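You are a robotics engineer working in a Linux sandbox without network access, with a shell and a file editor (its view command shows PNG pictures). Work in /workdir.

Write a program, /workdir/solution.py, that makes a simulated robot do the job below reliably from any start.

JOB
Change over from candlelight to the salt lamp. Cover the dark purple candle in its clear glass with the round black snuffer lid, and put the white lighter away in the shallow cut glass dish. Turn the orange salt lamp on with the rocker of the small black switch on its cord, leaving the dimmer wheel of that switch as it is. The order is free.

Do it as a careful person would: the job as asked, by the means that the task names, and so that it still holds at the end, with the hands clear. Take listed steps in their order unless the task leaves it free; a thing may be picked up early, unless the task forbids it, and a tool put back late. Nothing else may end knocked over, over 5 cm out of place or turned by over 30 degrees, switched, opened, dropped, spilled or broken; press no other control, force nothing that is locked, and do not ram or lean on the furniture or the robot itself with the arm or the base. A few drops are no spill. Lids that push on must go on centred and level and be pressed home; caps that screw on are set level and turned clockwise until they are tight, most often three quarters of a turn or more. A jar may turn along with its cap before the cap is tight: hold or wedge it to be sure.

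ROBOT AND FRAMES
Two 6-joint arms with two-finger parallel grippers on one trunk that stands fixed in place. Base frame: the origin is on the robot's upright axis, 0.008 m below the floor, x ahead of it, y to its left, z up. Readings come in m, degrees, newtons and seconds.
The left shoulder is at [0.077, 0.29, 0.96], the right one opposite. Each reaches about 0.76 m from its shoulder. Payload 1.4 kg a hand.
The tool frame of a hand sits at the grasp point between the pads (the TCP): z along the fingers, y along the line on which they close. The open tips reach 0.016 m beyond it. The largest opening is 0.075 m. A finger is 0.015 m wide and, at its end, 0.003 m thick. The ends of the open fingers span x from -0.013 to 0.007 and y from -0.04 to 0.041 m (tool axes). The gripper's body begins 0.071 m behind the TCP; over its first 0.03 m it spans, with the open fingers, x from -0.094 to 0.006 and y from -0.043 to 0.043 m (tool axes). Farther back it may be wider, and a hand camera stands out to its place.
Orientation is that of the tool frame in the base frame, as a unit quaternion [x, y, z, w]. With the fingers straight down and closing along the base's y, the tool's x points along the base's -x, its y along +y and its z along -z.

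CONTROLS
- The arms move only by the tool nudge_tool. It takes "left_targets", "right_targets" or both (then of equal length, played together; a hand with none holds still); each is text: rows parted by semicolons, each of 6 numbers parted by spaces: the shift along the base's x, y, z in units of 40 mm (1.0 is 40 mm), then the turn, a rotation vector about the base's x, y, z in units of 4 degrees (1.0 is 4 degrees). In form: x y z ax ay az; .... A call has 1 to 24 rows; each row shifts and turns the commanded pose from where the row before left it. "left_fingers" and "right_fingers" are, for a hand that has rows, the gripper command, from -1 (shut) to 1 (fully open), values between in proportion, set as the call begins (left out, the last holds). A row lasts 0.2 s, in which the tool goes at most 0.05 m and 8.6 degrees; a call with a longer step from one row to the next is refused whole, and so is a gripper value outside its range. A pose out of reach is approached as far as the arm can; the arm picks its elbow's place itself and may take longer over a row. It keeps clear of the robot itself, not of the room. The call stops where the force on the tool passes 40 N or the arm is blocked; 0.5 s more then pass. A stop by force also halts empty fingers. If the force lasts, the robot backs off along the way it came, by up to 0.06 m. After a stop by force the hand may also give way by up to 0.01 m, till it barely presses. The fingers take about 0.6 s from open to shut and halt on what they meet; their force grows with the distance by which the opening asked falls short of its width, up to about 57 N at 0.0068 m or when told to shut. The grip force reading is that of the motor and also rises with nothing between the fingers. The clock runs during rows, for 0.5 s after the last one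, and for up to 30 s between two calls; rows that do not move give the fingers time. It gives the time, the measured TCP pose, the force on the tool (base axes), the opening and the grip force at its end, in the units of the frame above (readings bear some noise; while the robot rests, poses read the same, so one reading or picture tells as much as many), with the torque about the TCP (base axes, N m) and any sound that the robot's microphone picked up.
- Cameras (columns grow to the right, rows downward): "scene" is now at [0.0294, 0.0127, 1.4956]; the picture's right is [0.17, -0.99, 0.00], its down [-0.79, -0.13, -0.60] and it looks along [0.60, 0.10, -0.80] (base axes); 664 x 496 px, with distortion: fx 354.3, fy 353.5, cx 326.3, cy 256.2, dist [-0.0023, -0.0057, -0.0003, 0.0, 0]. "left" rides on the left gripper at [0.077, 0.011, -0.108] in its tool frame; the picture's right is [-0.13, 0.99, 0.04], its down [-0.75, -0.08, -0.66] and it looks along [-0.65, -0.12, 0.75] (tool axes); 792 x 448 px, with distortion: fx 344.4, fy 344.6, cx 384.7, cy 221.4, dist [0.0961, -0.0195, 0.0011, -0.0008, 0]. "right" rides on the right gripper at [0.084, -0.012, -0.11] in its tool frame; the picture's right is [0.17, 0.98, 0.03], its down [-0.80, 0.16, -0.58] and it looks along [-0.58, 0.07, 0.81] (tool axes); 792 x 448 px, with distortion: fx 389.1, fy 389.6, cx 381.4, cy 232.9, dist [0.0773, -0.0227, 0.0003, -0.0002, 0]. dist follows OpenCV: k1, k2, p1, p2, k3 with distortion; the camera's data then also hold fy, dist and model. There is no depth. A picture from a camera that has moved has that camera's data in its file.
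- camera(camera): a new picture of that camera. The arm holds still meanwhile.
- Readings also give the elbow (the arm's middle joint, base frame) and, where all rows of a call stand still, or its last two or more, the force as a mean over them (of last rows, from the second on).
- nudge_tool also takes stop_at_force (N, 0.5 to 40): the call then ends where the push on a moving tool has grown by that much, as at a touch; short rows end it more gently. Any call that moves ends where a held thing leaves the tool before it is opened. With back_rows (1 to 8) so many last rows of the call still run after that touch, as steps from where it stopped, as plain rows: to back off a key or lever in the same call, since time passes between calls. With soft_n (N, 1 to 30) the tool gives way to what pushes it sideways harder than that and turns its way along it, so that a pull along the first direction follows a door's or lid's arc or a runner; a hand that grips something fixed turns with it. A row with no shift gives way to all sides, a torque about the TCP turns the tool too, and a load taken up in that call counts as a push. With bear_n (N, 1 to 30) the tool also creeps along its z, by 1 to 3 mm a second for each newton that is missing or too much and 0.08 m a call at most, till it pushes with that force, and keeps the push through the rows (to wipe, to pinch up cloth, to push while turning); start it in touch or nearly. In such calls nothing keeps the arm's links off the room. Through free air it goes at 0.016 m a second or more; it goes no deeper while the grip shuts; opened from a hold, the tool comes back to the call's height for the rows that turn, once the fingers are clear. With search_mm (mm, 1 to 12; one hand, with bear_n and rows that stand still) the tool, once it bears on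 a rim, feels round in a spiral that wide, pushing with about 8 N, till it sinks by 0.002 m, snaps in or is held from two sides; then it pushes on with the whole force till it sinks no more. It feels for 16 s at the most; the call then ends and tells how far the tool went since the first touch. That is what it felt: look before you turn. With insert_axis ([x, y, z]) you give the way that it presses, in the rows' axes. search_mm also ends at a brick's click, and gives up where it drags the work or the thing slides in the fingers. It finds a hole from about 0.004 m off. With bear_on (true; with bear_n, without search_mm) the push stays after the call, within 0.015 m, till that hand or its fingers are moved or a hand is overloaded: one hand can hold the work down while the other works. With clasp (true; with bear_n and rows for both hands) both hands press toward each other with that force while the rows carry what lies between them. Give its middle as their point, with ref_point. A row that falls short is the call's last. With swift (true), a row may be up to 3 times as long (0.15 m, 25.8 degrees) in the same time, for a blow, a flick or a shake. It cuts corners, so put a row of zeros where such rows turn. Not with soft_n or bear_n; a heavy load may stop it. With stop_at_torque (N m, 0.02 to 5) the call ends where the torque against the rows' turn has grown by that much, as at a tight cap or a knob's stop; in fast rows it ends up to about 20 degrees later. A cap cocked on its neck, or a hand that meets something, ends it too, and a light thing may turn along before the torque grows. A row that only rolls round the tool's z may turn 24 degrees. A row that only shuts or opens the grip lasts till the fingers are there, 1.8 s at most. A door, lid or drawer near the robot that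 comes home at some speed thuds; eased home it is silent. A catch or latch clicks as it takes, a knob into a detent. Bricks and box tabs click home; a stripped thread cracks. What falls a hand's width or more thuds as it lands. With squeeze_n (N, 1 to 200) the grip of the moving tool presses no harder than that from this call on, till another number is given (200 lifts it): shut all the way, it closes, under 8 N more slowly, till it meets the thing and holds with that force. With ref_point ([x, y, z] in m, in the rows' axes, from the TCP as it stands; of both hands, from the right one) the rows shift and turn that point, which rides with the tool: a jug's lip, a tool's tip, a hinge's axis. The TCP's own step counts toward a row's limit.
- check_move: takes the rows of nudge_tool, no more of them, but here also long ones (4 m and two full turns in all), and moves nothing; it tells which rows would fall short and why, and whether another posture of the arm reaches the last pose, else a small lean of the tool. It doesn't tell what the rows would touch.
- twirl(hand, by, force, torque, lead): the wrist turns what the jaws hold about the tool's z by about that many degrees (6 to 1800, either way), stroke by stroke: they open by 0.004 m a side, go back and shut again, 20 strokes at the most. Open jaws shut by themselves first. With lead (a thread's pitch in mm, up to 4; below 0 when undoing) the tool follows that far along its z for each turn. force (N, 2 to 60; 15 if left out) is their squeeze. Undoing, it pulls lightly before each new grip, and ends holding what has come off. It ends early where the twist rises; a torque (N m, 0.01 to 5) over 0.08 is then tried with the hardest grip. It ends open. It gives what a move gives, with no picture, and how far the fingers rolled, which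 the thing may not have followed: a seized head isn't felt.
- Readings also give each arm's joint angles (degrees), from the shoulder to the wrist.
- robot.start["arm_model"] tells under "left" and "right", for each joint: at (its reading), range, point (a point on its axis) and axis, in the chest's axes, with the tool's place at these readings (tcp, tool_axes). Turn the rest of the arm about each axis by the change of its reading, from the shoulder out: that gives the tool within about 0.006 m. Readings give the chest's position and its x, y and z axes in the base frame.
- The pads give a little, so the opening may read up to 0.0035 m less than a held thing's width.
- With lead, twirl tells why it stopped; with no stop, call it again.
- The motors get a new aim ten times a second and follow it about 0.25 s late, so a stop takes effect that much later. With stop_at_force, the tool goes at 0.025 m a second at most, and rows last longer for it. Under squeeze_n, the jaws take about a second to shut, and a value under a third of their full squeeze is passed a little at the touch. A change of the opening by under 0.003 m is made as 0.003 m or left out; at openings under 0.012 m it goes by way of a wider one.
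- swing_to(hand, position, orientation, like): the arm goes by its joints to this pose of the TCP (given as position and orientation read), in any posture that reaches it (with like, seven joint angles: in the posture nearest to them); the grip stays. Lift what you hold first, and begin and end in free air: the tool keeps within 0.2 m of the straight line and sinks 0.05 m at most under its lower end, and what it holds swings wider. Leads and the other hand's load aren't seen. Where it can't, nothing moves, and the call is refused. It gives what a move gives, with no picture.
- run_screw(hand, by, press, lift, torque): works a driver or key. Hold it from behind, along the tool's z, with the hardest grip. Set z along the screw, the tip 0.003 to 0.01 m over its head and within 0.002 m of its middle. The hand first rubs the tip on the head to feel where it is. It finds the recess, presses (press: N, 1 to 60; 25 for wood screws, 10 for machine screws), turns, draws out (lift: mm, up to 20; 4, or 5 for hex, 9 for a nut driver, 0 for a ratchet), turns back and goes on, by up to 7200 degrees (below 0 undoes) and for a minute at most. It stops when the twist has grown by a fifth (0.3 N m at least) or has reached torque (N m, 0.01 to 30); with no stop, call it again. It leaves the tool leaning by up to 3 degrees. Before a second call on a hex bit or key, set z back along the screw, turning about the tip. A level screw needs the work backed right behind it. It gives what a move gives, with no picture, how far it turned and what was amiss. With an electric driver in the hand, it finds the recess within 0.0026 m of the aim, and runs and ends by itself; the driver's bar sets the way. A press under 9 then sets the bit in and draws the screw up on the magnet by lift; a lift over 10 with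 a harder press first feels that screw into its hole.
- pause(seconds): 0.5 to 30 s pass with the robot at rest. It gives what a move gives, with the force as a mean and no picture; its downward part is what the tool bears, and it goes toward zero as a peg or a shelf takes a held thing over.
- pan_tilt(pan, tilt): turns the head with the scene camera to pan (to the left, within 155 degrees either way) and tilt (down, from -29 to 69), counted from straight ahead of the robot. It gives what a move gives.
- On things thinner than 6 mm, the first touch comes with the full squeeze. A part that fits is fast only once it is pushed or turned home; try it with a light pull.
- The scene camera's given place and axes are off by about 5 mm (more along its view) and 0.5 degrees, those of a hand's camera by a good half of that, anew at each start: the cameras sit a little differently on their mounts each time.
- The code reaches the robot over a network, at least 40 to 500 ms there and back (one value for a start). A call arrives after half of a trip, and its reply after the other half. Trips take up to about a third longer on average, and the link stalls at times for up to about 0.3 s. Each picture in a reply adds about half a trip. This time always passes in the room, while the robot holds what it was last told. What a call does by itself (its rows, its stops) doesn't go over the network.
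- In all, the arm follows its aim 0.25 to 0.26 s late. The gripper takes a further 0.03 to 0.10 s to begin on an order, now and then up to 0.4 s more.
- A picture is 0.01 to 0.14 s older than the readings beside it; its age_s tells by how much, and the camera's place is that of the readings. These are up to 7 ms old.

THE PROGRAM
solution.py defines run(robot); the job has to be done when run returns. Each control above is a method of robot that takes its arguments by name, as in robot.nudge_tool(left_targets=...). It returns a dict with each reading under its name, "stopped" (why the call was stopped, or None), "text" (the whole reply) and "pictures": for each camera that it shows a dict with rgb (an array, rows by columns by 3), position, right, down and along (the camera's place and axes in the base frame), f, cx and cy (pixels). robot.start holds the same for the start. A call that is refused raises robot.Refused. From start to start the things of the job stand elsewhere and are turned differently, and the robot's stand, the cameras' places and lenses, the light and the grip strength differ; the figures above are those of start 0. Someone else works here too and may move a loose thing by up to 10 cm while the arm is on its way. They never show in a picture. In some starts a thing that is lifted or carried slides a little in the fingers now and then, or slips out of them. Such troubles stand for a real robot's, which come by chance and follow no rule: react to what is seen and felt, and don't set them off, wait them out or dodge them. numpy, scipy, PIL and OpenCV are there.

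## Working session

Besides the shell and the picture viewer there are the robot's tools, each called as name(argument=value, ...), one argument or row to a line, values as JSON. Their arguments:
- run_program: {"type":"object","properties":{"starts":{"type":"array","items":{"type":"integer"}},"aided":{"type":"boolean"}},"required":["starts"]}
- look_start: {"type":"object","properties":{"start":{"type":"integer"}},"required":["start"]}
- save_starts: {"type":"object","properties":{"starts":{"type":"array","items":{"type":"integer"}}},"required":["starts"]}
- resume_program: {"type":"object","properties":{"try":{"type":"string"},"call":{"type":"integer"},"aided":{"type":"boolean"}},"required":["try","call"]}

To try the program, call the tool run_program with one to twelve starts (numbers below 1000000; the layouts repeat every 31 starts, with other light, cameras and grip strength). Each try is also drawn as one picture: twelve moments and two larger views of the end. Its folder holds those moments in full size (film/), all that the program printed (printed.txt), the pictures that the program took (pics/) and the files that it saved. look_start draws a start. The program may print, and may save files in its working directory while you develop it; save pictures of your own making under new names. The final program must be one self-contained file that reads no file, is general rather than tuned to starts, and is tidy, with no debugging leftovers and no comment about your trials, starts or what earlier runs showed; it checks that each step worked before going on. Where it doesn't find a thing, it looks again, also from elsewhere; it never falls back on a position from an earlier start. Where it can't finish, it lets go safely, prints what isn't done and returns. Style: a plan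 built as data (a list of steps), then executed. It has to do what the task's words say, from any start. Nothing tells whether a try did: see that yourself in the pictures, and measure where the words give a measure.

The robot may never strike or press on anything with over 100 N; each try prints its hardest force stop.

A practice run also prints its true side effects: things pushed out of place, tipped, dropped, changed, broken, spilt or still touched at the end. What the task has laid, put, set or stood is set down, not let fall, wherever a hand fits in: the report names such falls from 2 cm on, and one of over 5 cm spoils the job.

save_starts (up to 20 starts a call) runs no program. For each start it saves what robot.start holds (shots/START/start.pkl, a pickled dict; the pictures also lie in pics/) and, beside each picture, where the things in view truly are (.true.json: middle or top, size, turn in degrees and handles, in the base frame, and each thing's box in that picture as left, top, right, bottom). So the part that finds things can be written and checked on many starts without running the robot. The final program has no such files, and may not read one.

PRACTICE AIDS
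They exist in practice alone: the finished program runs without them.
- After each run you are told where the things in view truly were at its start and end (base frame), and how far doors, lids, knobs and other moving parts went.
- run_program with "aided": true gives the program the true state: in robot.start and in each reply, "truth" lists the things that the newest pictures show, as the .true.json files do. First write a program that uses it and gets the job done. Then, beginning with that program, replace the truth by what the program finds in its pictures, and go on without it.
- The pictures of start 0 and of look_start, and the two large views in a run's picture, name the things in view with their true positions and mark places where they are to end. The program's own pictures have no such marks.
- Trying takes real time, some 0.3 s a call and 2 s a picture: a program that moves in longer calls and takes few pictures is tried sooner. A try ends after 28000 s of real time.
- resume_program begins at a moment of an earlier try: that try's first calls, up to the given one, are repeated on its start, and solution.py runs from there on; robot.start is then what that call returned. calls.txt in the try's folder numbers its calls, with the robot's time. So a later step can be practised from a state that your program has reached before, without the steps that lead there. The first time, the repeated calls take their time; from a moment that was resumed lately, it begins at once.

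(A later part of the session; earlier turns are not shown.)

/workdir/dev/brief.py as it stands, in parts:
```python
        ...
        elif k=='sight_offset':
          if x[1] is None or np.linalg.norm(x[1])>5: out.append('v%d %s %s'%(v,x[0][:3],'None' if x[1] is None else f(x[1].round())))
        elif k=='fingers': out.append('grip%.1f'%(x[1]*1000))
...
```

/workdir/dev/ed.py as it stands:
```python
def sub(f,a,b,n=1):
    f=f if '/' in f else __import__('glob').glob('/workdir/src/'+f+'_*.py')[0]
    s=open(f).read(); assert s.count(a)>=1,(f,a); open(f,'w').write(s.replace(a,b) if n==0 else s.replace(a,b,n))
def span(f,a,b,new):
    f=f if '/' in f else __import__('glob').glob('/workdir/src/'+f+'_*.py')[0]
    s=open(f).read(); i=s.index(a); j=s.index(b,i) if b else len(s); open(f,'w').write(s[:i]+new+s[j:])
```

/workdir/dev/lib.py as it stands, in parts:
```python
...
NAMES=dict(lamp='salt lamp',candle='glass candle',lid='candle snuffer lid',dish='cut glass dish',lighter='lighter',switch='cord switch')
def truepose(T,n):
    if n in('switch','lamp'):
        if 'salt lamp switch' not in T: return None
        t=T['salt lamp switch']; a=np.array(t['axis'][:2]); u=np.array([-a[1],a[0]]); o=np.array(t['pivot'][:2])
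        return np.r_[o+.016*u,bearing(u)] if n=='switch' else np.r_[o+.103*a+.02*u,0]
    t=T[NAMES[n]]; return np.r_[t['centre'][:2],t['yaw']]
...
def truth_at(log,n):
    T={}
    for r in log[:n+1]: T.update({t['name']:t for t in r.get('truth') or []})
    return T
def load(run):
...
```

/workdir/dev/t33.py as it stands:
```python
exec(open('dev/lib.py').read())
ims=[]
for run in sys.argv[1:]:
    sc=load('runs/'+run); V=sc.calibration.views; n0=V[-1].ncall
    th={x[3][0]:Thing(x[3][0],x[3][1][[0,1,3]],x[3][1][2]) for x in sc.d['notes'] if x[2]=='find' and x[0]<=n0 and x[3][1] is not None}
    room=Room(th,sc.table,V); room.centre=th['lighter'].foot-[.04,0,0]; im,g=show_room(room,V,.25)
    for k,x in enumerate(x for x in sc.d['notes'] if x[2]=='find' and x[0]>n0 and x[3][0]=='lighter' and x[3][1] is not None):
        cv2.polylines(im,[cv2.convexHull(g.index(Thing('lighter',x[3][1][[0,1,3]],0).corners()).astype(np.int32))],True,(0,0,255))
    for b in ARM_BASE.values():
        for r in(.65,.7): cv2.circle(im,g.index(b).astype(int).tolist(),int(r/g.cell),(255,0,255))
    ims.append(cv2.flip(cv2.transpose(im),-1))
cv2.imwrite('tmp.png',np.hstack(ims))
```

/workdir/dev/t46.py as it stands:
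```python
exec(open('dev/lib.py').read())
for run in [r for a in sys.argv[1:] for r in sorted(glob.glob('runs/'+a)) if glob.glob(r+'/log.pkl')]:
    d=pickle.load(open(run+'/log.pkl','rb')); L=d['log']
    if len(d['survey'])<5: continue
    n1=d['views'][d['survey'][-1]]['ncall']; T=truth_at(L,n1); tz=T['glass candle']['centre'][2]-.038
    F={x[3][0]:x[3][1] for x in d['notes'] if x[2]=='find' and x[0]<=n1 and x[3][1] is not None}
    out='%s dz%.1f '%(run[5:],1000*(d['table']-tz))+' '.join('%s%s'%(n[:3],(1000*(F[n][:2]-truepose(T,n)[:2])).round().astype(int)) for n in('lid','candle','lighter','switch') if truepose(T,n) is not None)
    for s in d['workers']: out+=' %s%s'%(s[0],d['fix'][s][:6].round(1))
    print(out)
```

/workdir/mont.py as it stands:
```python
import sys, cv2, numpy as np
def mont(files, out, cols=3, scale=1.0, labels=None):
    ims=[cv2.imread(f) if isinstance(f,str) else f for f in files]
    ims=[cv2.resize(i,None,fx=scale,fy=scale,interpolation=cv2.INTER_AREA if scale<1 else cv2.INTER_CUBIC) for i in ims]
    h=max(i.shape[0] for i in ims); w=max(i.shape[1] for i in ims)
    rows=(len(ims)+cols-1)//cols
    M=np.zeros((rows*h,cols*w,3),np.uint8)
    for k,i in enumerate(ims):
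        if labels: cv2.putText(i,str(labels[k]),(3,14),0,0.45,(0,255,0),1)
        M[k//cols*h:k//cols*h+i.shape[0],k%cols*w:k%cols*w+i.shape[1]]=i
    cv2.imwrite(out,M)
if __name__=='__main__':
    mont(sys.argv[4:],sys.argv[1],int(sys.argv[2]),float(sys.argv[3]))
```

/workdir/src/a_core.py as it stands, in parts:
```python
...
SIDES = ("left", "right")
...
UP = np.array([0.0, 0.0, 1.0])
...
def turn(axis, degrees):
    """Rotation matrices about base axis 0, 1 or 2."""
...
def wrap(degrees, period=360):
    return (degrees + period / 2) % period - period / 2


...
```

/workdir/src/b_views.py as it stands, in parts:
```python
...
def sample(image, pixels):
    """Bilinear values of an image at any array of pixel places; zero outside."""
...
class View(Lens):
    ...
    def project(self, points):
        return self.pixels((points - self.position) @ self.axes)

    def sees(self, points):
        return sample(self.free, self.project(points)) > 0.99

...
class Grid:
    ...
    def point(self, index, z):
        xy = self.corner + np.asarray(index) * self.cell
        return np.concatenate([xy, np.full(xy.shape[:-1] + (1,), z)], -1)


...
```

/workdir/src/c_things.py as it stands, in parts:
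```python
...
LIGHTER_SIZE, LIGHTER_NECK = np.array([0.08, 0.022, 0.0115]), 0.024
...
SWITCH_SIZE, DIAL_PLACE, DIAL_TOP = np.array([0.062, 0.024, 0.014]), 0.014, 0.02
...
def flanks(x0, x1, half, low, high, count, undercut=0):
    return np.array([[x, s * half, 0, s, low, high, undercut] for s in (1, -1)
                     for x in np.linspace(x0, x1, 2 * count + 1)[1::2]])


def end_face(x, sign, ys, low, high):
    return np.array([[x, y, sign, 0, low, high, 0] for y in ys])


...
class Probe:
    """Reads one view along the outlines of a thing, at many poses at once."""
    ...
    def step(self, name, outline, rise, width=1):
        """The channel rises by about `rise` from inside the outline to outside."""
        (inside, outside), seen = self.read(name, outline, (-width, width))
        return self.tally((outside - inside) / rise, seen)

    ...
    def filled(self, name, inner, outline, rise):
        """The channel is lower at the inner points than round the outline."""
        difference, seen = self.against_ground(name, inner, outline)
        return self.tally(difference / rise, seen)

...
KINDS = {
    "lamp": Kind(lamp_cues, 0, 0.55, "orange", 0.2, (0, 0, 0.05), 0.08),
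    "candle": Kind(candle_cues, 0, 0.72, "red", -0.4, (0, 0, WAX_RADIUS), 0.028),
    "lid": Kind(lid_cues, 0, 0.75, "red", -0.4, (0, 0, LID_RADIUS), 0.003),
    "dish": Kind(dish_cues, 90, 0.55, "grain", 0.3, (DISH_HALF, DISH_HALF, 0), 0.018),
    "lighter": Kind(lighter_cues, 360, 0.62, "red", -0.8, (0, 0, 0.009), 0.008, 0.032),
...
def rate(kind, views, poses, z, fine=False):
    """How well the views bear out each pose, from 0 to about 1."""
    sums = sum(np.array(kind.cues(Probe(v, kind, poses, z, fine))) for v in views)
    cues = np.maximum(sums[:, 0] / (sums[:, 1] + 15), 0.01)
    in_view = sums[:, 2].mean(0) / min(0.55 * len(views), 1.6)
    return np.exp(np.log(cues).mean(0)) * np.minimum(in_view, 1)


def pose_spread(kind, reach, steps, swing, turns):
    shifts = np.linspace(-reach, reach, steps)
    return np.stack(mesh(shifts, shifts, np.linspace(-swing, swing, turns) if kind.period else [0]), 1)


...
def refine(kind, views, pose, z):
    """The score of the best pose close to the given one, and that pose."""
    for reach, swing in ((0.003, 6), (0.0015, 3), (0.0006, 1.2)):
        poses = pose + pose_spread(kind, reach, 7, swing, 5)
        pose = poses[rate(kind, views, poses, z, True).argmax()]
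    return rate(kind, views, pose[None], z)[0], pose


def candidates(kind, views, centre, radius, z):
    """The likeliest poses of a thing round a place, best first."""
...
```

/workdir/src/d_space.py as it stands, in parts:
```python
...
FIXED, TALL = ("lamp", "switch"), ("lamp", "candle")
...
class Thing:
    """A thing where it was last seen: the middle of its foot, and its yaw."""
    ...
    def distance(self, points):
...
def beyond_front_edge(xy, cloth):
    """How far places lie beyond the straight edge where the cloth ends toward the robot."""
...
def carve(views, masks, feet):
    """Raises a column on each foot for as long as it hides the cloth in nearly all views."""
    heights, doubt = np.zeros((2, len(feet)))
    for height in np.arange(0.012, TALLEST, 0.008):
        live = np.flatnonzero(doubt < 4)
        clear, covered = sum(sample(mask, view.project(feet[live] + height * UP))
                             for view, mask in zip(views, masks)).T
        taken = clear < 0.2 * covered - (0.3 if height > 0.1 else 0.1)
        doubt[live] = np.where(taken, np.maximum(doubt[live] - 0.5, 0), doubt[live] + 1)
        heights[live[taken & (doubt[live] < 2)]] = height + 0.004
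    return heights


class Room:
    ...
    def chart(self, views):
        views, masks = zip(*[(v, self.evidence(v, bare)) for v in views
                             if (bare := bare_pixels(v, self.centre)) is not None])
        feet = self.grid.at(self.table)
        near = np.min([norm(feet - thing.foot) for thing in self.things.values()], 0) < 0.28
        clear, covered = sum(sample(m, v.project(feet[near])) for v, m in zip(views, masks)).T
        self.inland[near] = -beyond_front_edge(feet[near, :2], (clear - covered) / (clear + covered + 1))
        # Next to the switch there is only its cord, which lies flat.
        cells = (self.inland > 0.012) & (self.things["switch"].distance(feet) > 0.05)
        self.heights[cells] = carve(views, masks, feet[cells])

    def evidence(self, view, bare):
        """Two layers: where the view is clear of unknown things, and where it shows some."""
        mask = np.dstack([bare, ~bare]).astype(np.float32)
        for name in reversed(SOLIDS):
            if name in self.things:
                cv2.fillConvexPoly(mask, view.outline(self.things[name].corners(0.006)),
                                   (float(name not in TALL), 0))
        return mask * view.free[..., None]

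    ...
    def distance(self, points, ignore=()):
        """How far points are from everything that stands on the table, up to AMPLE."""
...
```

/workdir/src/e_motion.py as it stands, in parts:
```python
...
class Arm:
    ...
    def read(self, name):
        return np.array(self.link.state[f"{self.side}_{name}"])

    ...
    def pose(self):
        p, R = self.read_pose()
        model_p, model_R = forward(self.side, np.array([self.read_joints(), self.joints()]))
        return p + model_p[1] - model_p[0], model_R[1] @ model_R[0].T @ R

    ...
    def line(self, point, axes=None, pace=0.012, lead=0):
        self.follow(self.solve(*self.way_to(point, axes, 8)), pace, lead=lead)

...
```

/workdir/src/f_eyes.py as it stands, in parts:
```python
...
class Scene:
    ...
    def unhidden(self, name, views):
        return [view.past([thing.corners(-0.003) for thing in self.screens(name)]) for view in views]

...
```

```bash
cd /workdir && rm -rf bak4 && cp -r src bak4 && python3 - <<'E'
exec(open('/workdir/dev/ed.py').read())
sub('d','''        clear, covered = sum(sample(mask, view.project(feet[live] + height * UP))
                             for view, mask in zip(views, masks)).T
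''','''        clear, covered, known = sum(sample(mask, view.project(feet[live] + height * UP))
                                    for view, mask in zip(views, masks)).T
        clear += known * (height < 0.025)
''')
sub('d','''        clear, covered = sum(sample(m, v.project(feet[near])) for v, m in zip(views, masks)).T
        self.inland[near] = -beyond_front_edge(feet[near, :2], (clear - covered) / (clear + covered + 1))
''','''        votes = sum(sample(m, v.project(feet[near])) for v, m in zip(views, masks))
        self.inland[near] = -beyond_front_edge(feet[near, :2], votes @ [1, -1, 1] / (votes.sum(1) + 1))
''')
sub('d','''        """Two layers: where the view is clear of unknown things, and where it shows some."""
        mask = np.dstack([bare, ~bare]).astype(np.float32)
''','''        """Three layers: where the view shows cloth, unknown things, and the job's flat things."""
        mask = np.dstack([bare, ~bare, 0 * bare]).astype(np.float32)
''')
sub('d','(float(name not in TALL), 0))','(0, 0, float(name not in TALL)))')
E
python3 dev/t49.py '03*' '02[89]*'
```

```text
030_start15 L15 vol2698 99 4.4 1.6 glass lid[ 0.74 -0.05] h93 gap10|black brow brush[ 0.78 -0.03] h205 gap14
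030_start18 L18 vol3450 99 3.9 2.7 glass lid[ 0.81 -0.04] h92 gap14
030_start24 L24 vol3224 99 6.6 3.3 glass lid[0.8  0.04] h93 gap11
031_start126 L2 vol3160 8.3 4.7 3.3 glass lid[0.78 0.07] h92 gap12
031_start130 L6 vol3044 7.7 4.6 3.3 glass lid[0.79 0.03] h92 gap7
031_start136 L12 vol4057 3.6 3.9 2.5 glass lid[0.77 0.05] h92 gap10
031_start138 L14 vol2949 13.1 5.2 2.6 black brow brush[0.83 0.1 ] h205 gap18|glass lid[0.78 0.1 ] h93 gap11
032_start129 L5 vol3163 99 3.9 3.1 glass lid[0.8  0.16] h92 gap23
032_start132 L8 vol2523 3.1 10.0 5.5 eyeshadow pot lid[0.66 0.21] h25 gap6|glass lid[0.77 0.09] h92 gap12
032_start140 L16 vol3413 9.8 12.9 2.4 
032_start144 L20 vol3350 3.5 3.6 2.4 angled contour brush[ 0.53 -0.7 ] h167 gap6|black brow brush[ 0.52 -0.65] h205 gap11
032_start150 L26 vol3029 99 4.0 2.9 glass lid[ 0.8 -0. ] h92 gap12
028_start0 L0 vol2143 99 4.2 4.4 
028_start25 L25 vol3267 99 4.1 2.0 lipstick cap[0.44 0.19] h72 gap19|lipstick[0.44 0.19] h66 gap18|lipstick cap[0.51 0.15] h72 gap20|lipstick cap[0.51 0.21] h72 gap16|lipstick[0.51 0.15] h66 gap19|lipstick[0.51 0.21] h66 gap16|eyeshadow pot lid[0.61 0.17] h25 gap15|eyeshadow pot[0.61 
029_start17 L17 vol3341 99 5.1 2.4 glass lid[0.79 0.14] h92 gap12|red blush brush[0.86 0.13] h159 gap8|black brow brush[0.84 0.14] h205 gap25
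029_start24 L24 vol3293 99 6.2 3.4 lipstick cap[0.44 0.04] h73 gap23|lipstick cap[0.48 0.11] h73 gap25|lipstick[0.44 0.04] h66 gap22|lipstick[0.48 0.11] h66 gap23|lipstick cap[0.54 0.07] h73 gap24|lipstick[0.54 0.07] h66 gap23|eyeshadow pot lid[0.68 0.14] h25 gap13|eyeshadow pot[0.68 
029_start9 L9 vol2848 12.6 5.2 2.6 glass lid[0.78 0.03] h93 gap19|black brow brush[0.83 0.06] h205 gap15|angled contour brush[0.87 0.02] h167 gap8
```

```bash
cd /workdir && python3 dev/t33.py 032_start129 028_start25 029_start24; python3 dev/t46.py 028_start25 029_start24 | cut -c1-250
```

```text
028_start25 dz-2.0 lid[0 1] can[-18 -45] lig[ 0 -1] swi[-2 -1] l[ 0.6 -0.6 -0.1  2.1 -1.4  0.4] r[-1.1 -0.2  0.3  3.6  1.6 -1.9]
029_start24 dz-3.0 lid[-2 -2] can[ 23 -49] lig[-3 -1] swi[-3 -2] l[-0.1  0.1 -0.3  2.8  0.2  0. ] r[ 0.6  0.5 -0.2  2.6  1.7 -2.7]
```

View /workdir/tmp.png

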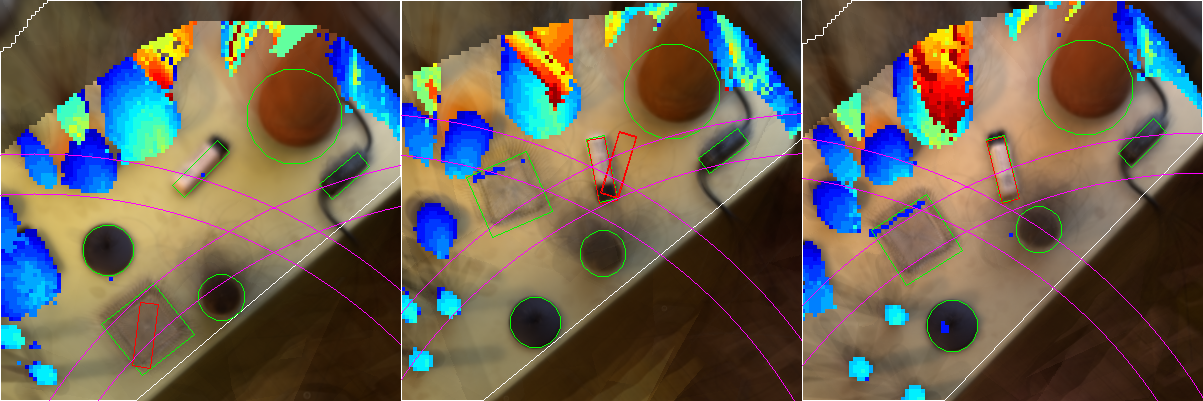

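```bash
cd /workdir && python3 - <<'E'
exec(open('/workdir/dev/ed.py').read())
sub('d','''        cells = (self.inland > 0.012) & (self.things["switch"].distance(feet) > 0.05)
        self.heights[cells] = carve(views, masks, feet[cells])
''','''        cells = (self.inland > 0.012) & np.all([thing.distance(feet) > (0.05 if name == "switch" else 0.002)
                                                for name, thing in self.things.items()], 0)
        self.heights[cells] = carve(views, masks, feet[cells])
        self.heights = np.minimum(self.heights, ndimage.rank_filter(self.heights, -3, 3))
''')
E
python3 dev/t49.py '03*' '029_start17' '029_start9'| cut -c1-150
```

```text
030_start15 L15 vol2657 99 3.7 1.3 glass lid[ 0.74 -0.05] h93 gap11|black brow brush[ 0.78 -0.03] h205 gap15
030_start18 L18 vol3421 99 3.9 2.7 glass lid[ 0.81 -0.04] h92 gap14
030_start24 L24 vol3180 99 4.4 3.3 glass lid[0.8  0.04] h93 gap11
031_start126 L2 vol3112 8.2 4.7 3.3 glass lid[0.78 0.07] h92 gap12
031_start130 L6 vol3002 7.7 4.6 3.3 glass lid[0.79 0.03] h92 gap7
031_start136 L12 vol4031 3.6 3.8 2.5 glass lid[0.77 0.05] h92 gap10
031_start138 L14 vol2918 12.0 4.4 2.6 black brow brush[0.83 0.1 ] h205 gap18|glass lid[0.78 0.1 ] h93 gap11
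032_start129 L5 vol3121 10.0 3.9 3.1 glass lid[0.8  0.16] h92 gap23
032_start132 L8 vol2483 2.6 10.0 5.5 eyeshadow pot lid[0.66 0.21] h25 gap8|glass lid[0.77 0.09] h92 gap19
032_start140 L16 vol3369 9.8 10.5 2.4 
032_start144 L20 vol3313 2.9 3.5 2.1 angled contour brush[ 0.53 -0.7 ] h167 gap6|black brow brush[ 0.52 -0.65] h205 gap11
032_start150 L26 vol2987 99 4.0 2.9 glass lid[ 0.8 -0. ] h92 gap12
029_start17 L17 vol3275 99 4.2 2.4 glass lid[0.79 0.14] h92 gap12|red blush brush[0.86 0.13] h159 gap8|black brow brush[0.84 0.14] h205 gap26
029_start9 L9 vol2773 12.4 4.2 2.6 glass lid[0.78 0.03] h93 gap19|black brow brush[0.83 0.06] h205 gap19|angled contour brush[0.87 0.02] h167 gap8
```

```bash
cd /workdir && python3 dev/t48.py 032_start150:lighter:10,16,19,29,30,31 032_start150:lighter:10,16,19,29,30,31:pale 032_start150:lighter:10,16,19,29,30,31:blue 032_start150:switch:10,12,16,17,83,91
```

```text
(no output)
```

View /workdir/tmp.png

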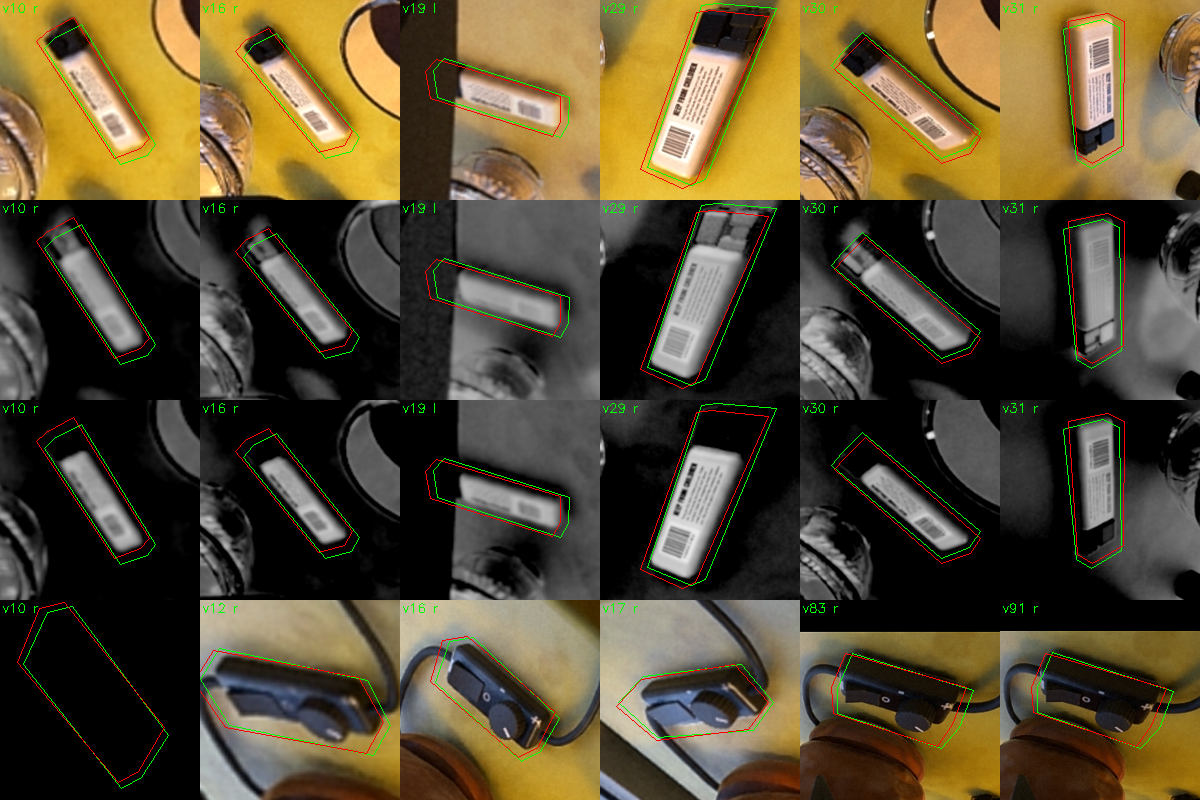

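```bash
cd /workdir && python3 dev/t46.py '03*' | cut -c1-200; cat dev/t46.py; python3 - <<'E'
exec(open('/workdir/dev/lib.py').read())
sc=load('runs/032_start150')
for n in NAMES.values():
    if n in sc.T: print({k:v for k,v in sc.T[n].items() if k in('name','centre','size','yaw','tilt')})
print(sc.table, sc.T['salt lamp switch'])
for s in SIDES: print(sc.calibration.fix[s])
for n in sc.d['notes']:
    if n[2] in('follow','plan_press','sight_offset') and 82<=n[1]<=84: print(n[0],n[2],n[3])
E
```

```text
030_start15 dz-0.5 lid[-1  1] can[-2  2] lig[-1  2] swi[-2  2] l[ 1.1 -0.2 -0.   2.8  1.2 -0.9] r[ 0.5 -0.4 -0.1  3.3 -1.4 -0.8]
030_start18 dz-1.1 lid[-1  0] can[-1  1] lig[-1  0] swi[0 0] l[-0.   0.1  0.1  1.9 -0.5 -3.4] r[ 0.1  0.3  0.3 -1.4 -0.  -0.1]
030_start24 dz-3.6 lid[-4 -2] can[-4 -1] lig[-5 -1] swi[-5 -1] l[-0.1  0.2 -0.2  2.7  0.2  0. ] r[ 0.8  0.6 -0.3  2.7  1.7 -2.8]
031_start126 dz-1.8 lid[-1  0] can[-1 -1] lig[-3  0] swi[-3  0] l[ 0.1 -0.2 -0.   1.4 -1.3 -0.8] r[-0.1 -0.9  0.4 -2.   1.5 -1.9]
031_start130 dz-2.1 lid[-2  0] can[-2 -1] lig[-3  0] swi[-4  0] l[-0.1 -0.4 -0.1  1.3  0.4 -1.8] r[-0.6 -0.3  0.4  1.   1.8 -1.6]
031_start136 dz-2.5 lid[-2 -1] can[-2 -1] lig[-4 -2] swi[-4 -2] l[ 0.9  0.2 -0.5  4.1 -2.3 -1.9] r[ 0.7 -0.2 -0.8 -0.3 -4.3  5.3]
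031_start138 dz-2.0 lid[-1 -1] can[-1 -1] lig[-1  0] swi[-1 -1] l[ 0.2 -0.4  0.1  2.  -1.  -1.5] r[ 0.9  0.2 -0.4 -2.2 -1.5 -1.4]
032_start129 dz-3.9 lid[-4 -1] can[-2 -1] lig[-5 -1] swi[-4 -2] l[ 0.2  0.  -0.1  0.9 -1.7  2. ] r[-0.3  0.1 -0.2 -1.9  0.7  0.8]
032_start132 dz-1.6 lid[-4  0] can[-3 -1] lig[-4  0] swi[-6  0] l[ 0.  -0.8 -0.4 -0.3 -0.4  0.5] r[-0.3 -0.8 -0.2 -1.3 -0.2 -0.3]
032_start140 dz-3.3 lid[-3 -1] can[-2  0] lig[-3  0] swi[-5  0] l[-0.1  0.   0.1  0.4 -0.2 -4.8] r[-0.1 -0.2  0.  -0.   0.5 -4.6]
032_start144 dz0.2 lid[-1  1] can[0 0] lig[0 0] swi[0 0] r[-0.1 -0.   0.5 -0.3  1.   1.4]
032_start150 dz-2.7 lid[-4  0] can[-3  1] lig[-8  4] swi[-6  2] l[-0.7 -0.3 -0.9  2.7  1.5 -0.7] r[-0.1  0.5 -0.2 -1.4  1.4 -2.5]
exec(open('dev/lib.py').read())
for run in [r for a in sys.argv[1:] for r in sorted(glob.glob('runs/'+a)) if glob.glob(r+'/log.pkl')]:
    d=pickle.load(open(run+'/log.pkl','rb')); L=d['log']
    if len(d['survey'])<5: continue
    n1=d['views'][d['survey'][-1]]['ncall']; T=truth_at(L,n1); tz=T['glass candle']['centre'][2]-.038
    F={x[3][0]:x[3][1] for x in d['notes'] if x[2]=='find' and x[0]<=n1 and x[3][1] is not None}
    out='%s dz%.1f '%(run[5:],1000*(d['table']-tz))+' '.join('%s%s'%(n[:3],(1000*(F[n][:2]-truepose(T,n)[:2])).round().astype(int)) for n in('lid','candle','lighter','switch') if truepose(T,n) is not None)
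    for s in d['workers']: out+=' %s%s'%(s[0],d['fix'][s][:6].round(1))
    print(out)
{'name': 'salt lamp', 'centre': [0.823, -0.184, 0.85], 'size': [0.156, 0.114, 0.193], 'yaw': 133.0, 'tilt': 0}
{'name': 'glass candle', 'centre': [0.626, -0.125, 0.791], 'size': [0.058, 0.058, 0.076], 'yaw': -72.0, 'tilt': 0}
{'name': 'candle snuffer lid', 'centre': [0.518, -0.004, 0.766], 'size': [0.064, 0.064, 0.026], 'yaw': 90.0, 'tilt': 0}
{'name': 'cut glass dish', 'centre': [0.63, 0.044, 0.764], 'size': [0.082, 0.082, 0.022], 'yaw': -138.0, 'tilt': 0}
{'name': 'lighter', 'centre': [0.733, -0.041, 0.759], 'size': [0.08, 0.022, 0.012], 'yaw': -61.0, 'tilt': 0}
{'name': 'cord switch', 'centre': [0.738, -0.24, 0.76], 'size': [0.062, 0.024, 0.014], 'yaw': 134.0, 'tilt': 0}
0.7502873043430826 {'name': 'salt lamp switch', 'centre': [0.749, -0.251, 0.767], 'moves': 'turns', 'axis': [0.72, 0.69, 0.0], 'pivot': [0.749, -0.251, 0.766], 'now': -12.0, 'shut_open': [-12.0, 12.0]}
[-0.6663 -0.317  -0.8655  2.6571  1.4537 -0.7157  0.0079 -0.0019 -0.      0.0533  0.7332  0.3579  0.0015 -0.0012  0.0068 -0.006  -0.1138  0.0042]
[-0.0986  0.4709 -0.2388 -1.4401  1.4493 -2.4625 -0.0052 -0.0007  0.0049 -0.3611 -0.0444 -0.0987 -0.0007  0.0011 -0.0014 -0.0566  0.0601  0.1063]
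241 plan_press {'side': 'r', 'cost': 2.9, 'tilt': 50, 'q': array([  4.,  75.,  44.,  12.,   7., -36.]), 'end': None}
243 follow ('left', array([0.2245, 0.4339, 1.0248]), array([3.8, 2.3, 0.7]), array([0., 0., 0., 0., 0., 0.]))
245 follow ('right', array([ 0.7355, -0.2556,  0.8256]), array([-4.2, -3.9,  2.9]), array([0., 0., 0., 0., 0., 0.]))
246 sight_offset ('switch', array([-1.7, -1.6, -3.4]))
247 sight_offset ('candle', array([-0.8, -0.4, -0.6]))
247 sight_offset ('lid', array([-0.4, -0. , -0.3]))
247 sight_offset ('dish', array([-0.4, -0. , -0.3]))
247 sight_offset ('lighter', None)
247 sight_offset ('lighter', array([-1.9, -2.5, -1.7]))
248 follow ('right', array([ 0.5896, -0.1128,  0.879 ]), array([-0.4, -0.4,  4.4]), array([0., 0., 0., 0., 0., 0.]))
```

```bash
cd /workdir && cat > dev/t51.py <<'E'
exec(open('dev/lib.py').read())
import itertools
def mk(inset,w,fill=.004):
    def cues(probe):
        end, half, top = LIGHTER_SIZE * [0.5, 0.5, 0.9]
        across = (-0.006, 0, 0.006)
        head = np.r_[flanks(LIGHTER_NECK, end, half, 0.002, top, 3), end_face(end, 1, across, 0.002, top)]
        body = np.r_[flanks(-end, LIGHTER_NECK, half-inset, 0.008, top, 7), end_face(-end+inset, -1, across, 0.008, top)]
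        neck = end_face(LIGHTER_NECK, -1, np.linspace(-0.008, 0.008, 5), top, top)
        return [probe.step("red", head, 0.6), probe.step("blue", neck, 0.6), probe.step("pale", body, -0.15,w if probe.fine else 1),
                probe.filled("pale", flanks(-end, LIGHTER_NECK, 0.004, top, top, 8), body, -0.2)]
    return KINDS['lighter']._replace(cues=cues)
def cases(pats):
  for run in [r for a in pats for r in sorted(glob.glob('runs/'+a)) if glob.glob(r+'/log.pkl')]:
    sc=load(run)
    if len(sc.calibration.views)<8: continue
    n1=sc.calibration.views[-1].ncall; th={}; seen=0
    F={x[3][0]:x[3][1] for x in sc.d['notes'] if x[2]=='find' and x[0]<=n1 and x[3][1] is not None}
    off=np.median([F[m][:2]-truepose(sc.T,m)[:2] for m in('lid','candle','dish','switch','switch')],0)
    for x in sc.d['notes']:
        if x[2]!='find' or x[3][1] is None: continue
        n,f,k=x[3][:3]; sc.things[n]=Thing(n,f[[0,1,3]],f[2])
        if n!='lighter' or x[0]<n1 or f[2]>sc.table+.002 or seen>3: continue
        seen+=1
        V=sc.calibration.views if k>8 else sc.V[x[1]+1-k:x[1]+1]
        yield run[5:],sc,sc.unhidden(n,V),truepose(truth_at(sc.log,x[0]),n)+np.r_[off,0]
if __name__=='__main__':
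  for run,sc,V,t in cases(sys.argv[1:]):
    out=run+' %d'%len(V)
    for kind in [mk(0,1),mk(.001,2)]:
        s,p=refine(kind,V,candidates(kind,V,t,.06,sc.table)[0],sc.table)
        e=(p-t)[:2]@turn(2,t[2])[:2,:2]*1000
        c=sum(np.array(kind.cues(Probe(v,kind,np.array([p,t]),sc.table,False))) for v in V)
        out+=' | s%.2f a%.1f c%.1f y%.1f %s'%(s,*e,wrap(p[2]-t[2]),(c[:,0]/c[:,1]).T.round(1).ravel())
    print(out,flush=True)
E
python3 dev/t51.py '032*' 031_start13*
```

```text
032_start129 21 | s0.87 a-0.9 c-1.0 y-2.0 [0.7 0.9 0.9 1.  0.6 0.8 0.9 1. ] | s0.88 a-1.1 c-1.2 y-1.5 [0.8 0.9 0.9 1.  0.6 0.8 0.9 1. ]
032_start132 21 | s0.82 a-0.4 c0.2 y-0.1 [0.8 0.9 0.8 0.8 0.8 0.9 0.8 0.8] | s0.84 a-0.5 c0.0 y-0.1 [0.8 0.9 0.9 0.8 0.8 0.9 0.9 0.8]
032_start140 21 | s0.93 a-0.2 c-0.2 y1.6 [0.8 1.  1.  1.  0.8 0.9 1.  1. ] | s0.93 a-0.2 c-0.5 y1.9 [0.8 1.  1.  1.  0.8 0.9 1.  1. ]
032_start144 8 | s0.95 a-0.3 c0.4 y0.9 [0.9 1.  1.  1.  0.9 1.  1.  1. ] | s0.95 a-0.5 c-0.3 y2.5 [0.9 1.  1.  1.  0.9 1.  1.  1. ]
032_start144 8 | s0.95 a-0.3 c0.4 y0.9 [0.9 1.  1.  1.  0.9 1.  1.  1. ] | s0.95 a-0.5 c-0.3 y2.5 [0.9 1.  1.  1.  0.9 1.  1.  1. ]
032_start150 21 | s0.82 a-3.4 c-0.5 y-0.6 [0.7 0.7 0.9 1.  0.6 0.7 1.  1. ] | s0.82 a-3.8 c-0.5 y-0.6 [0.7 0.7 1.  1.  0.6 0.7 1.  1. ]
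032_start150 3 | s0.75 a4.2 c-0.9 y1.4 [0.6 0.5 1.  1.  0.5 0.3 0.7 0.9] | s0.76 a4.3 c-1.2 y2.0 [0.6 0.5 1.  1.  0.5 0.3 0.8 0.9]
032_start150 3 | s0.70 a-1.0 c-2.7 y1.6 [0.6 0.5 0.9 1.  0.5 0.4 0.8 1. ] | s0.70 a-1.2 c-2.6 y0.1 [0.6 0.5 0.9 1.  0.5 0.4 0.8 1. ]
032_start150 3 | s0.68 a2.6 c-2.8 y1.9 [0.7 0.3 1.  1.  0.7 0.9 0.9 1. ] | s0.78 a-2.3 c-2.4 y1.0 [0.7 0.6 0.9 1.  0.7 0.9 0.9 1. ]
031_start130 21 | s0.92 a-0.1 c-0.5 y-1.1 [0.8 0.9 1.  1.  0.8 0.9 1.  1. ] | s0.92 a-0.2 c-0.7 y-0.9 [0.8 0.9 1.  1.  0.8 0.9 1.  1. ]
031_start136 21 | s0.83 a0.4 c-0.5 y2.5 [0.8 0.9 0.8 0.9 0.7 0.9 0.8 0.9] | s0.85 a0.3 c-0.2 y2.5 [0.8 0.9 0.9 0.9 0.7 0.9 0.8 0.9]
031_start138 21 | s0.94 a0.6 c-0.3 y1.5 [0.9 1.  1.  0.9 0.9 1.  1.  0.9] | s0.94 a0.4 c-0.9 y2.4 [0.9 1.  1.  1.  0.9 1.  1.  0.9]
```

```bash
cd /workdir && cat > dev/t52.py <<'E'
exec(open('dev/lib.py').read())
for run in [r for a in sys.argv[1:] for r in sorted(glob.glob('runs/'+a)) if glob.glob(r+'/log.pkl')]:
    d=pickle.load(open(run+'/log.pkl','rb')); out=run[5:]
    for s in d['workers']:
        V=[d['views'][i] for i in d['survey'] if d['views'][i]['camera']==s]
        if not V: continue
        sl=np.array([np.ravel(v['slack'])[0] for v in V]); pl=np.array([v['play'] for v in V])
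        A=np.c_[sl/.07,np.ones(len(sl))]; c=np.linalg.lstsq(A,pl[:,0]+sl,rcond=None)[0]
        out+=' | %s b%.2f res%.2f play%s'%(s[0],c[0],(pl[:,0]+sl-A@c).std(),pl.std(0).round(2))
    print(out)
E
python3 dev/t52.py '03*' '02[6-9]*'
```

```text
030_start15 | l b0.09 res0.06 play[0.06 0.01 0.01 0.03 0.04 0.03] | r b0.09 res0.06 play[0.07 0.02 0.01 0.04 0.05 0.03]
030_start18 | l b0.08 res0.06 play[0.06 0.01 0.01 0.03 0.04 0.04] | r b0.07 res0.09 play[0.09 0.01 0.01 0.04 0.06 0.04]
030_start24 | l b0.10 res0.07 play[0.08 0.01 0.01 0.02 0.03 0.02] | r b0.10 res0.07 play[0.07 0.02 0.01 0.04 0.06 0.05]
031_start126 | l b0.05 res0.11 play[0.11 0.01 0.01 0.04 0.06 0.03] | r b0.06 res0.12 play[0.12 0.02 0.01 0.04 0.06 0.05]
031_start130 | l b0.13 res0.08 play[0.09 0.01 0.01 0.04 0.05 0.03] | r b0.04 res0.06 play[0.07 0.02 0.01 0.03 0.08 0.05]
031_start136 | l b0.04 res0.05 play[0.05 0.02 0.02 0.06 0.05 0.03] | r b0.05 res0.08 play[0.09 0.02 0.01 0.02 0.06 0.06]
031_start138 | l b0.07 res0.07 play[0.07 0.02 0.01 0.03 0.07 0.04] | r b0.07 res0.06 play[0.06 0.01 0.01 0.04 0.07 0.06]
031_start140
032_start129 | l b0.05 res0.07 play[0.07 0.01 0.01 0.02 0.03 0.04] | r b0.09 res0.06 play[0.06 0.02 0.01 0.02 0.07 0.06]
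032_start132 | l b0.01 res0.05 play[0.08 0.01 0.01 0.03 0.04 0.03] | r b0.09 res0.06 play[0.07 0.01 0.01 0.02 0.05 0.04]
032_start140 | l b0.03 res0.03 play[0.05 0.02 0.01 0.03 0.04 0.05] | r b0.06 res0.07 play[0.07 0.01 0.01 0.03 0.07 0.07]
032_start144 | r b0.11 res0.08 play[0.08 0.01 0.01 0.04 0.05 0.04]
032_start150 | l b0.07 res0.06 play[0.06 0.01 0.01 0.04 0.04 0.03] | r b0.11 res0.07 play[0.08 0.02 0.01 0.03 0.06 0.03]Traceback (most recent call last):
  File "/workdir/dev/t52.py", line 7, in <module>
    sl=np.array([np.ravel(v['slack'])[0] for v in V]); pl=np.array([v['play'] for v in V])
                          ~^^^^^^^^^
KeyError: 'slack'
```

```bash
cd /workdir && cat > dev/t53.py <<'E'
exec(open('dev/lib.py').read())
# run:name:v,v : ortho crops in the thing's true frame (shifted to my frame)
ims=[]
for a in sys.argv[1:]:
    run,n,ks=a.split(':')[:3]; sc=load('runs/'+run); n1=sc.calibration.views[-1].ncall
    F={x[3][0]:x[3][1] for x in sc.d['notes'] if x[2]=='find' and x[0]<=n1 and x[3][1] is not None}
    off=np.median([F[m][:2]-truepose(sc.T,m)[:2] for m in('lid','candle','dish','switch','switch')],0)
    for k in map(int,ks.split(',')):
        v=sc.V[k]; t=Thing(n,truepose(truth_at(sc.log,max(v.ncall,n1)),n)+np.r_[off,0],sc.table)
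        S=LIGHTER_SIZE if n=='lighter' else SWITCH_SIZE
        x,y=np.meshgrid(np.arange(-.06,.06,.0004),np.arange(-.025,.025,.0004))
        im=sample(v.rgb,v.project(t.point(np.dstack([x,y,x*0+S[2]]))))[...,::-1].copy()
        f=lambda X,Y:(int((X+.06)/.0004),int((Y+.025)/.0004))
        cv2.rectangle(im,f(-S[0]/2,-S[1]/2),f(S[0]/2,S[1]/2),(0,0,255)); X=LIGHTER_NECK if n=='lighter' else -.022; cv2.line(im,f(X,-.02),f(X,-.012),(0,0,255)); cv2.line(im,f(X,.02),f(X,.012),(0,0,255))
        cv2.putText(im,'v%d %s %s'%(k,v.camera[0],((v.position-t.foot)@turn(2,t.yaw)).round(2)),(2,12),0,.42,(0,255,0)); ims.append(im)
ims+=[ims[0]*0]*(-len(ims)%4)
cv2.imwrite('tmp.png',np.vstack([np.hstack(ims[i:i+4]) for i in range(0,len(ims),4)]))
E
python3 dev/t53.py 032_start150:lighter:8,9,10,11,13,14,15,16,22,29,30,31,32,35,36,37 032_start150:switch:12,16,17,83
```

```text
(no output)
```

View /workdir/tmp.png

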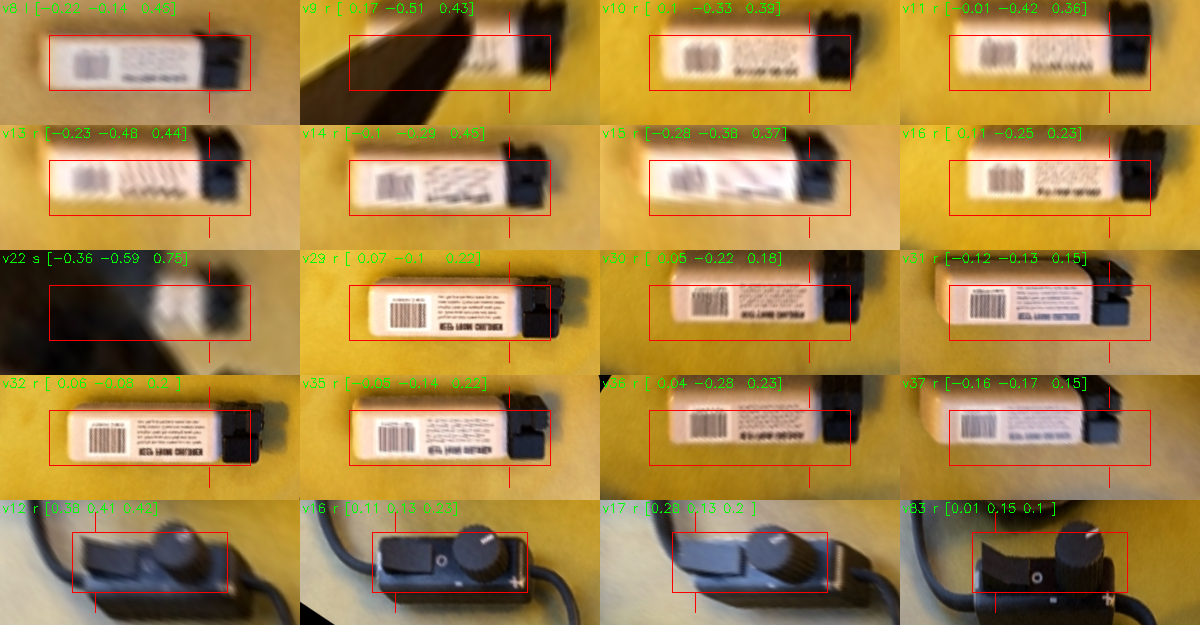

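```bash
cd /workdir && cat > dev/t54.py <<'E'
exec(open('dev/lib.py').read())
def zfit(kind,V,pose,z0):
    best=[]
    for dz in np.arange(-.008,.0061,.001):
        sight=np.mean([(np.r_[pose[:2],z0]-v.position)/(v.position[2]-z0) for v in V],0)
        p=pose+np.r_[-sight[:2]*dz,0]
        for reach,sw in((.002,2),(.0007,1)):
            P=p+pose_spread(kind,reach,5,sw,3); s=rate(kind,V,P,z0+dz,True); p=P[s.argmax()]
        best.append((s.max(),dz))
    return max(best)[1]
if __name__=='__main__':
 for run in [r for a in sys.argv[1:] for r in sorted(glob.glob('runs/'+a)) if glob.glob(r+'/log.pkl')]:
    sc=load(run); V=sc.calibration.views
    if len(V)<8: continue
    n0=V[-1].ncall
    sc.things={x[3][0]:Thing(x[3][0],x[3][1][[0,1,3]],x[3][1][2]) for x in sc.d['notes'] if x[2]=='find' and x[0]<=n0 and x[3][1] is not None}
    print(run[5:],' '.join('%s%+.0f'%(n[:3],1000*zfit(KINDS[n],[v for v in sc.unhidden(n,V) if v.sees(sc.things[n].foot)],sc.things[n].pose,sc.table)) for n in('lid','candle','lighter','switch')),flush=True)
E
time python3 dev/t54.py '03*' '029*'
```

```text
030_start15 lid-1 can-1 lig-2 swi-3
030_start18 lid-1 can-1 lig-1 swi-1
030_start24 lid-1 can-2 lig-5 swi-3
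031_start126 lid-1 can-3 lig-4 swi-3
031_start130 lid-1 can-2 lig-3 swi-4
031_start136 lid-1 can-2 lig-4 swi-5
031_start138 lid+0 can+0 lig-1 swi+0
032_start129 lid-2 can-1 lig-4 swi-2
032_start132 lid-2 can-2 lig-3 swi-3
032_start140 lid-2 can-1 lig-3 swi-3
032_start144 lid-1 can-1 lig-2 swi-2
032_start150 lid-2 can-3 lig-6 swi-4
029_start17 lid+0 can-1 lig-1 swi+0
029_start24 lid-1 can-2 lig-4 swi-3
029_start9 lid-1 can-1 lig-2 swi-2
real	0m53.940s
user	0m53.095s
sys	0m0.927s
```

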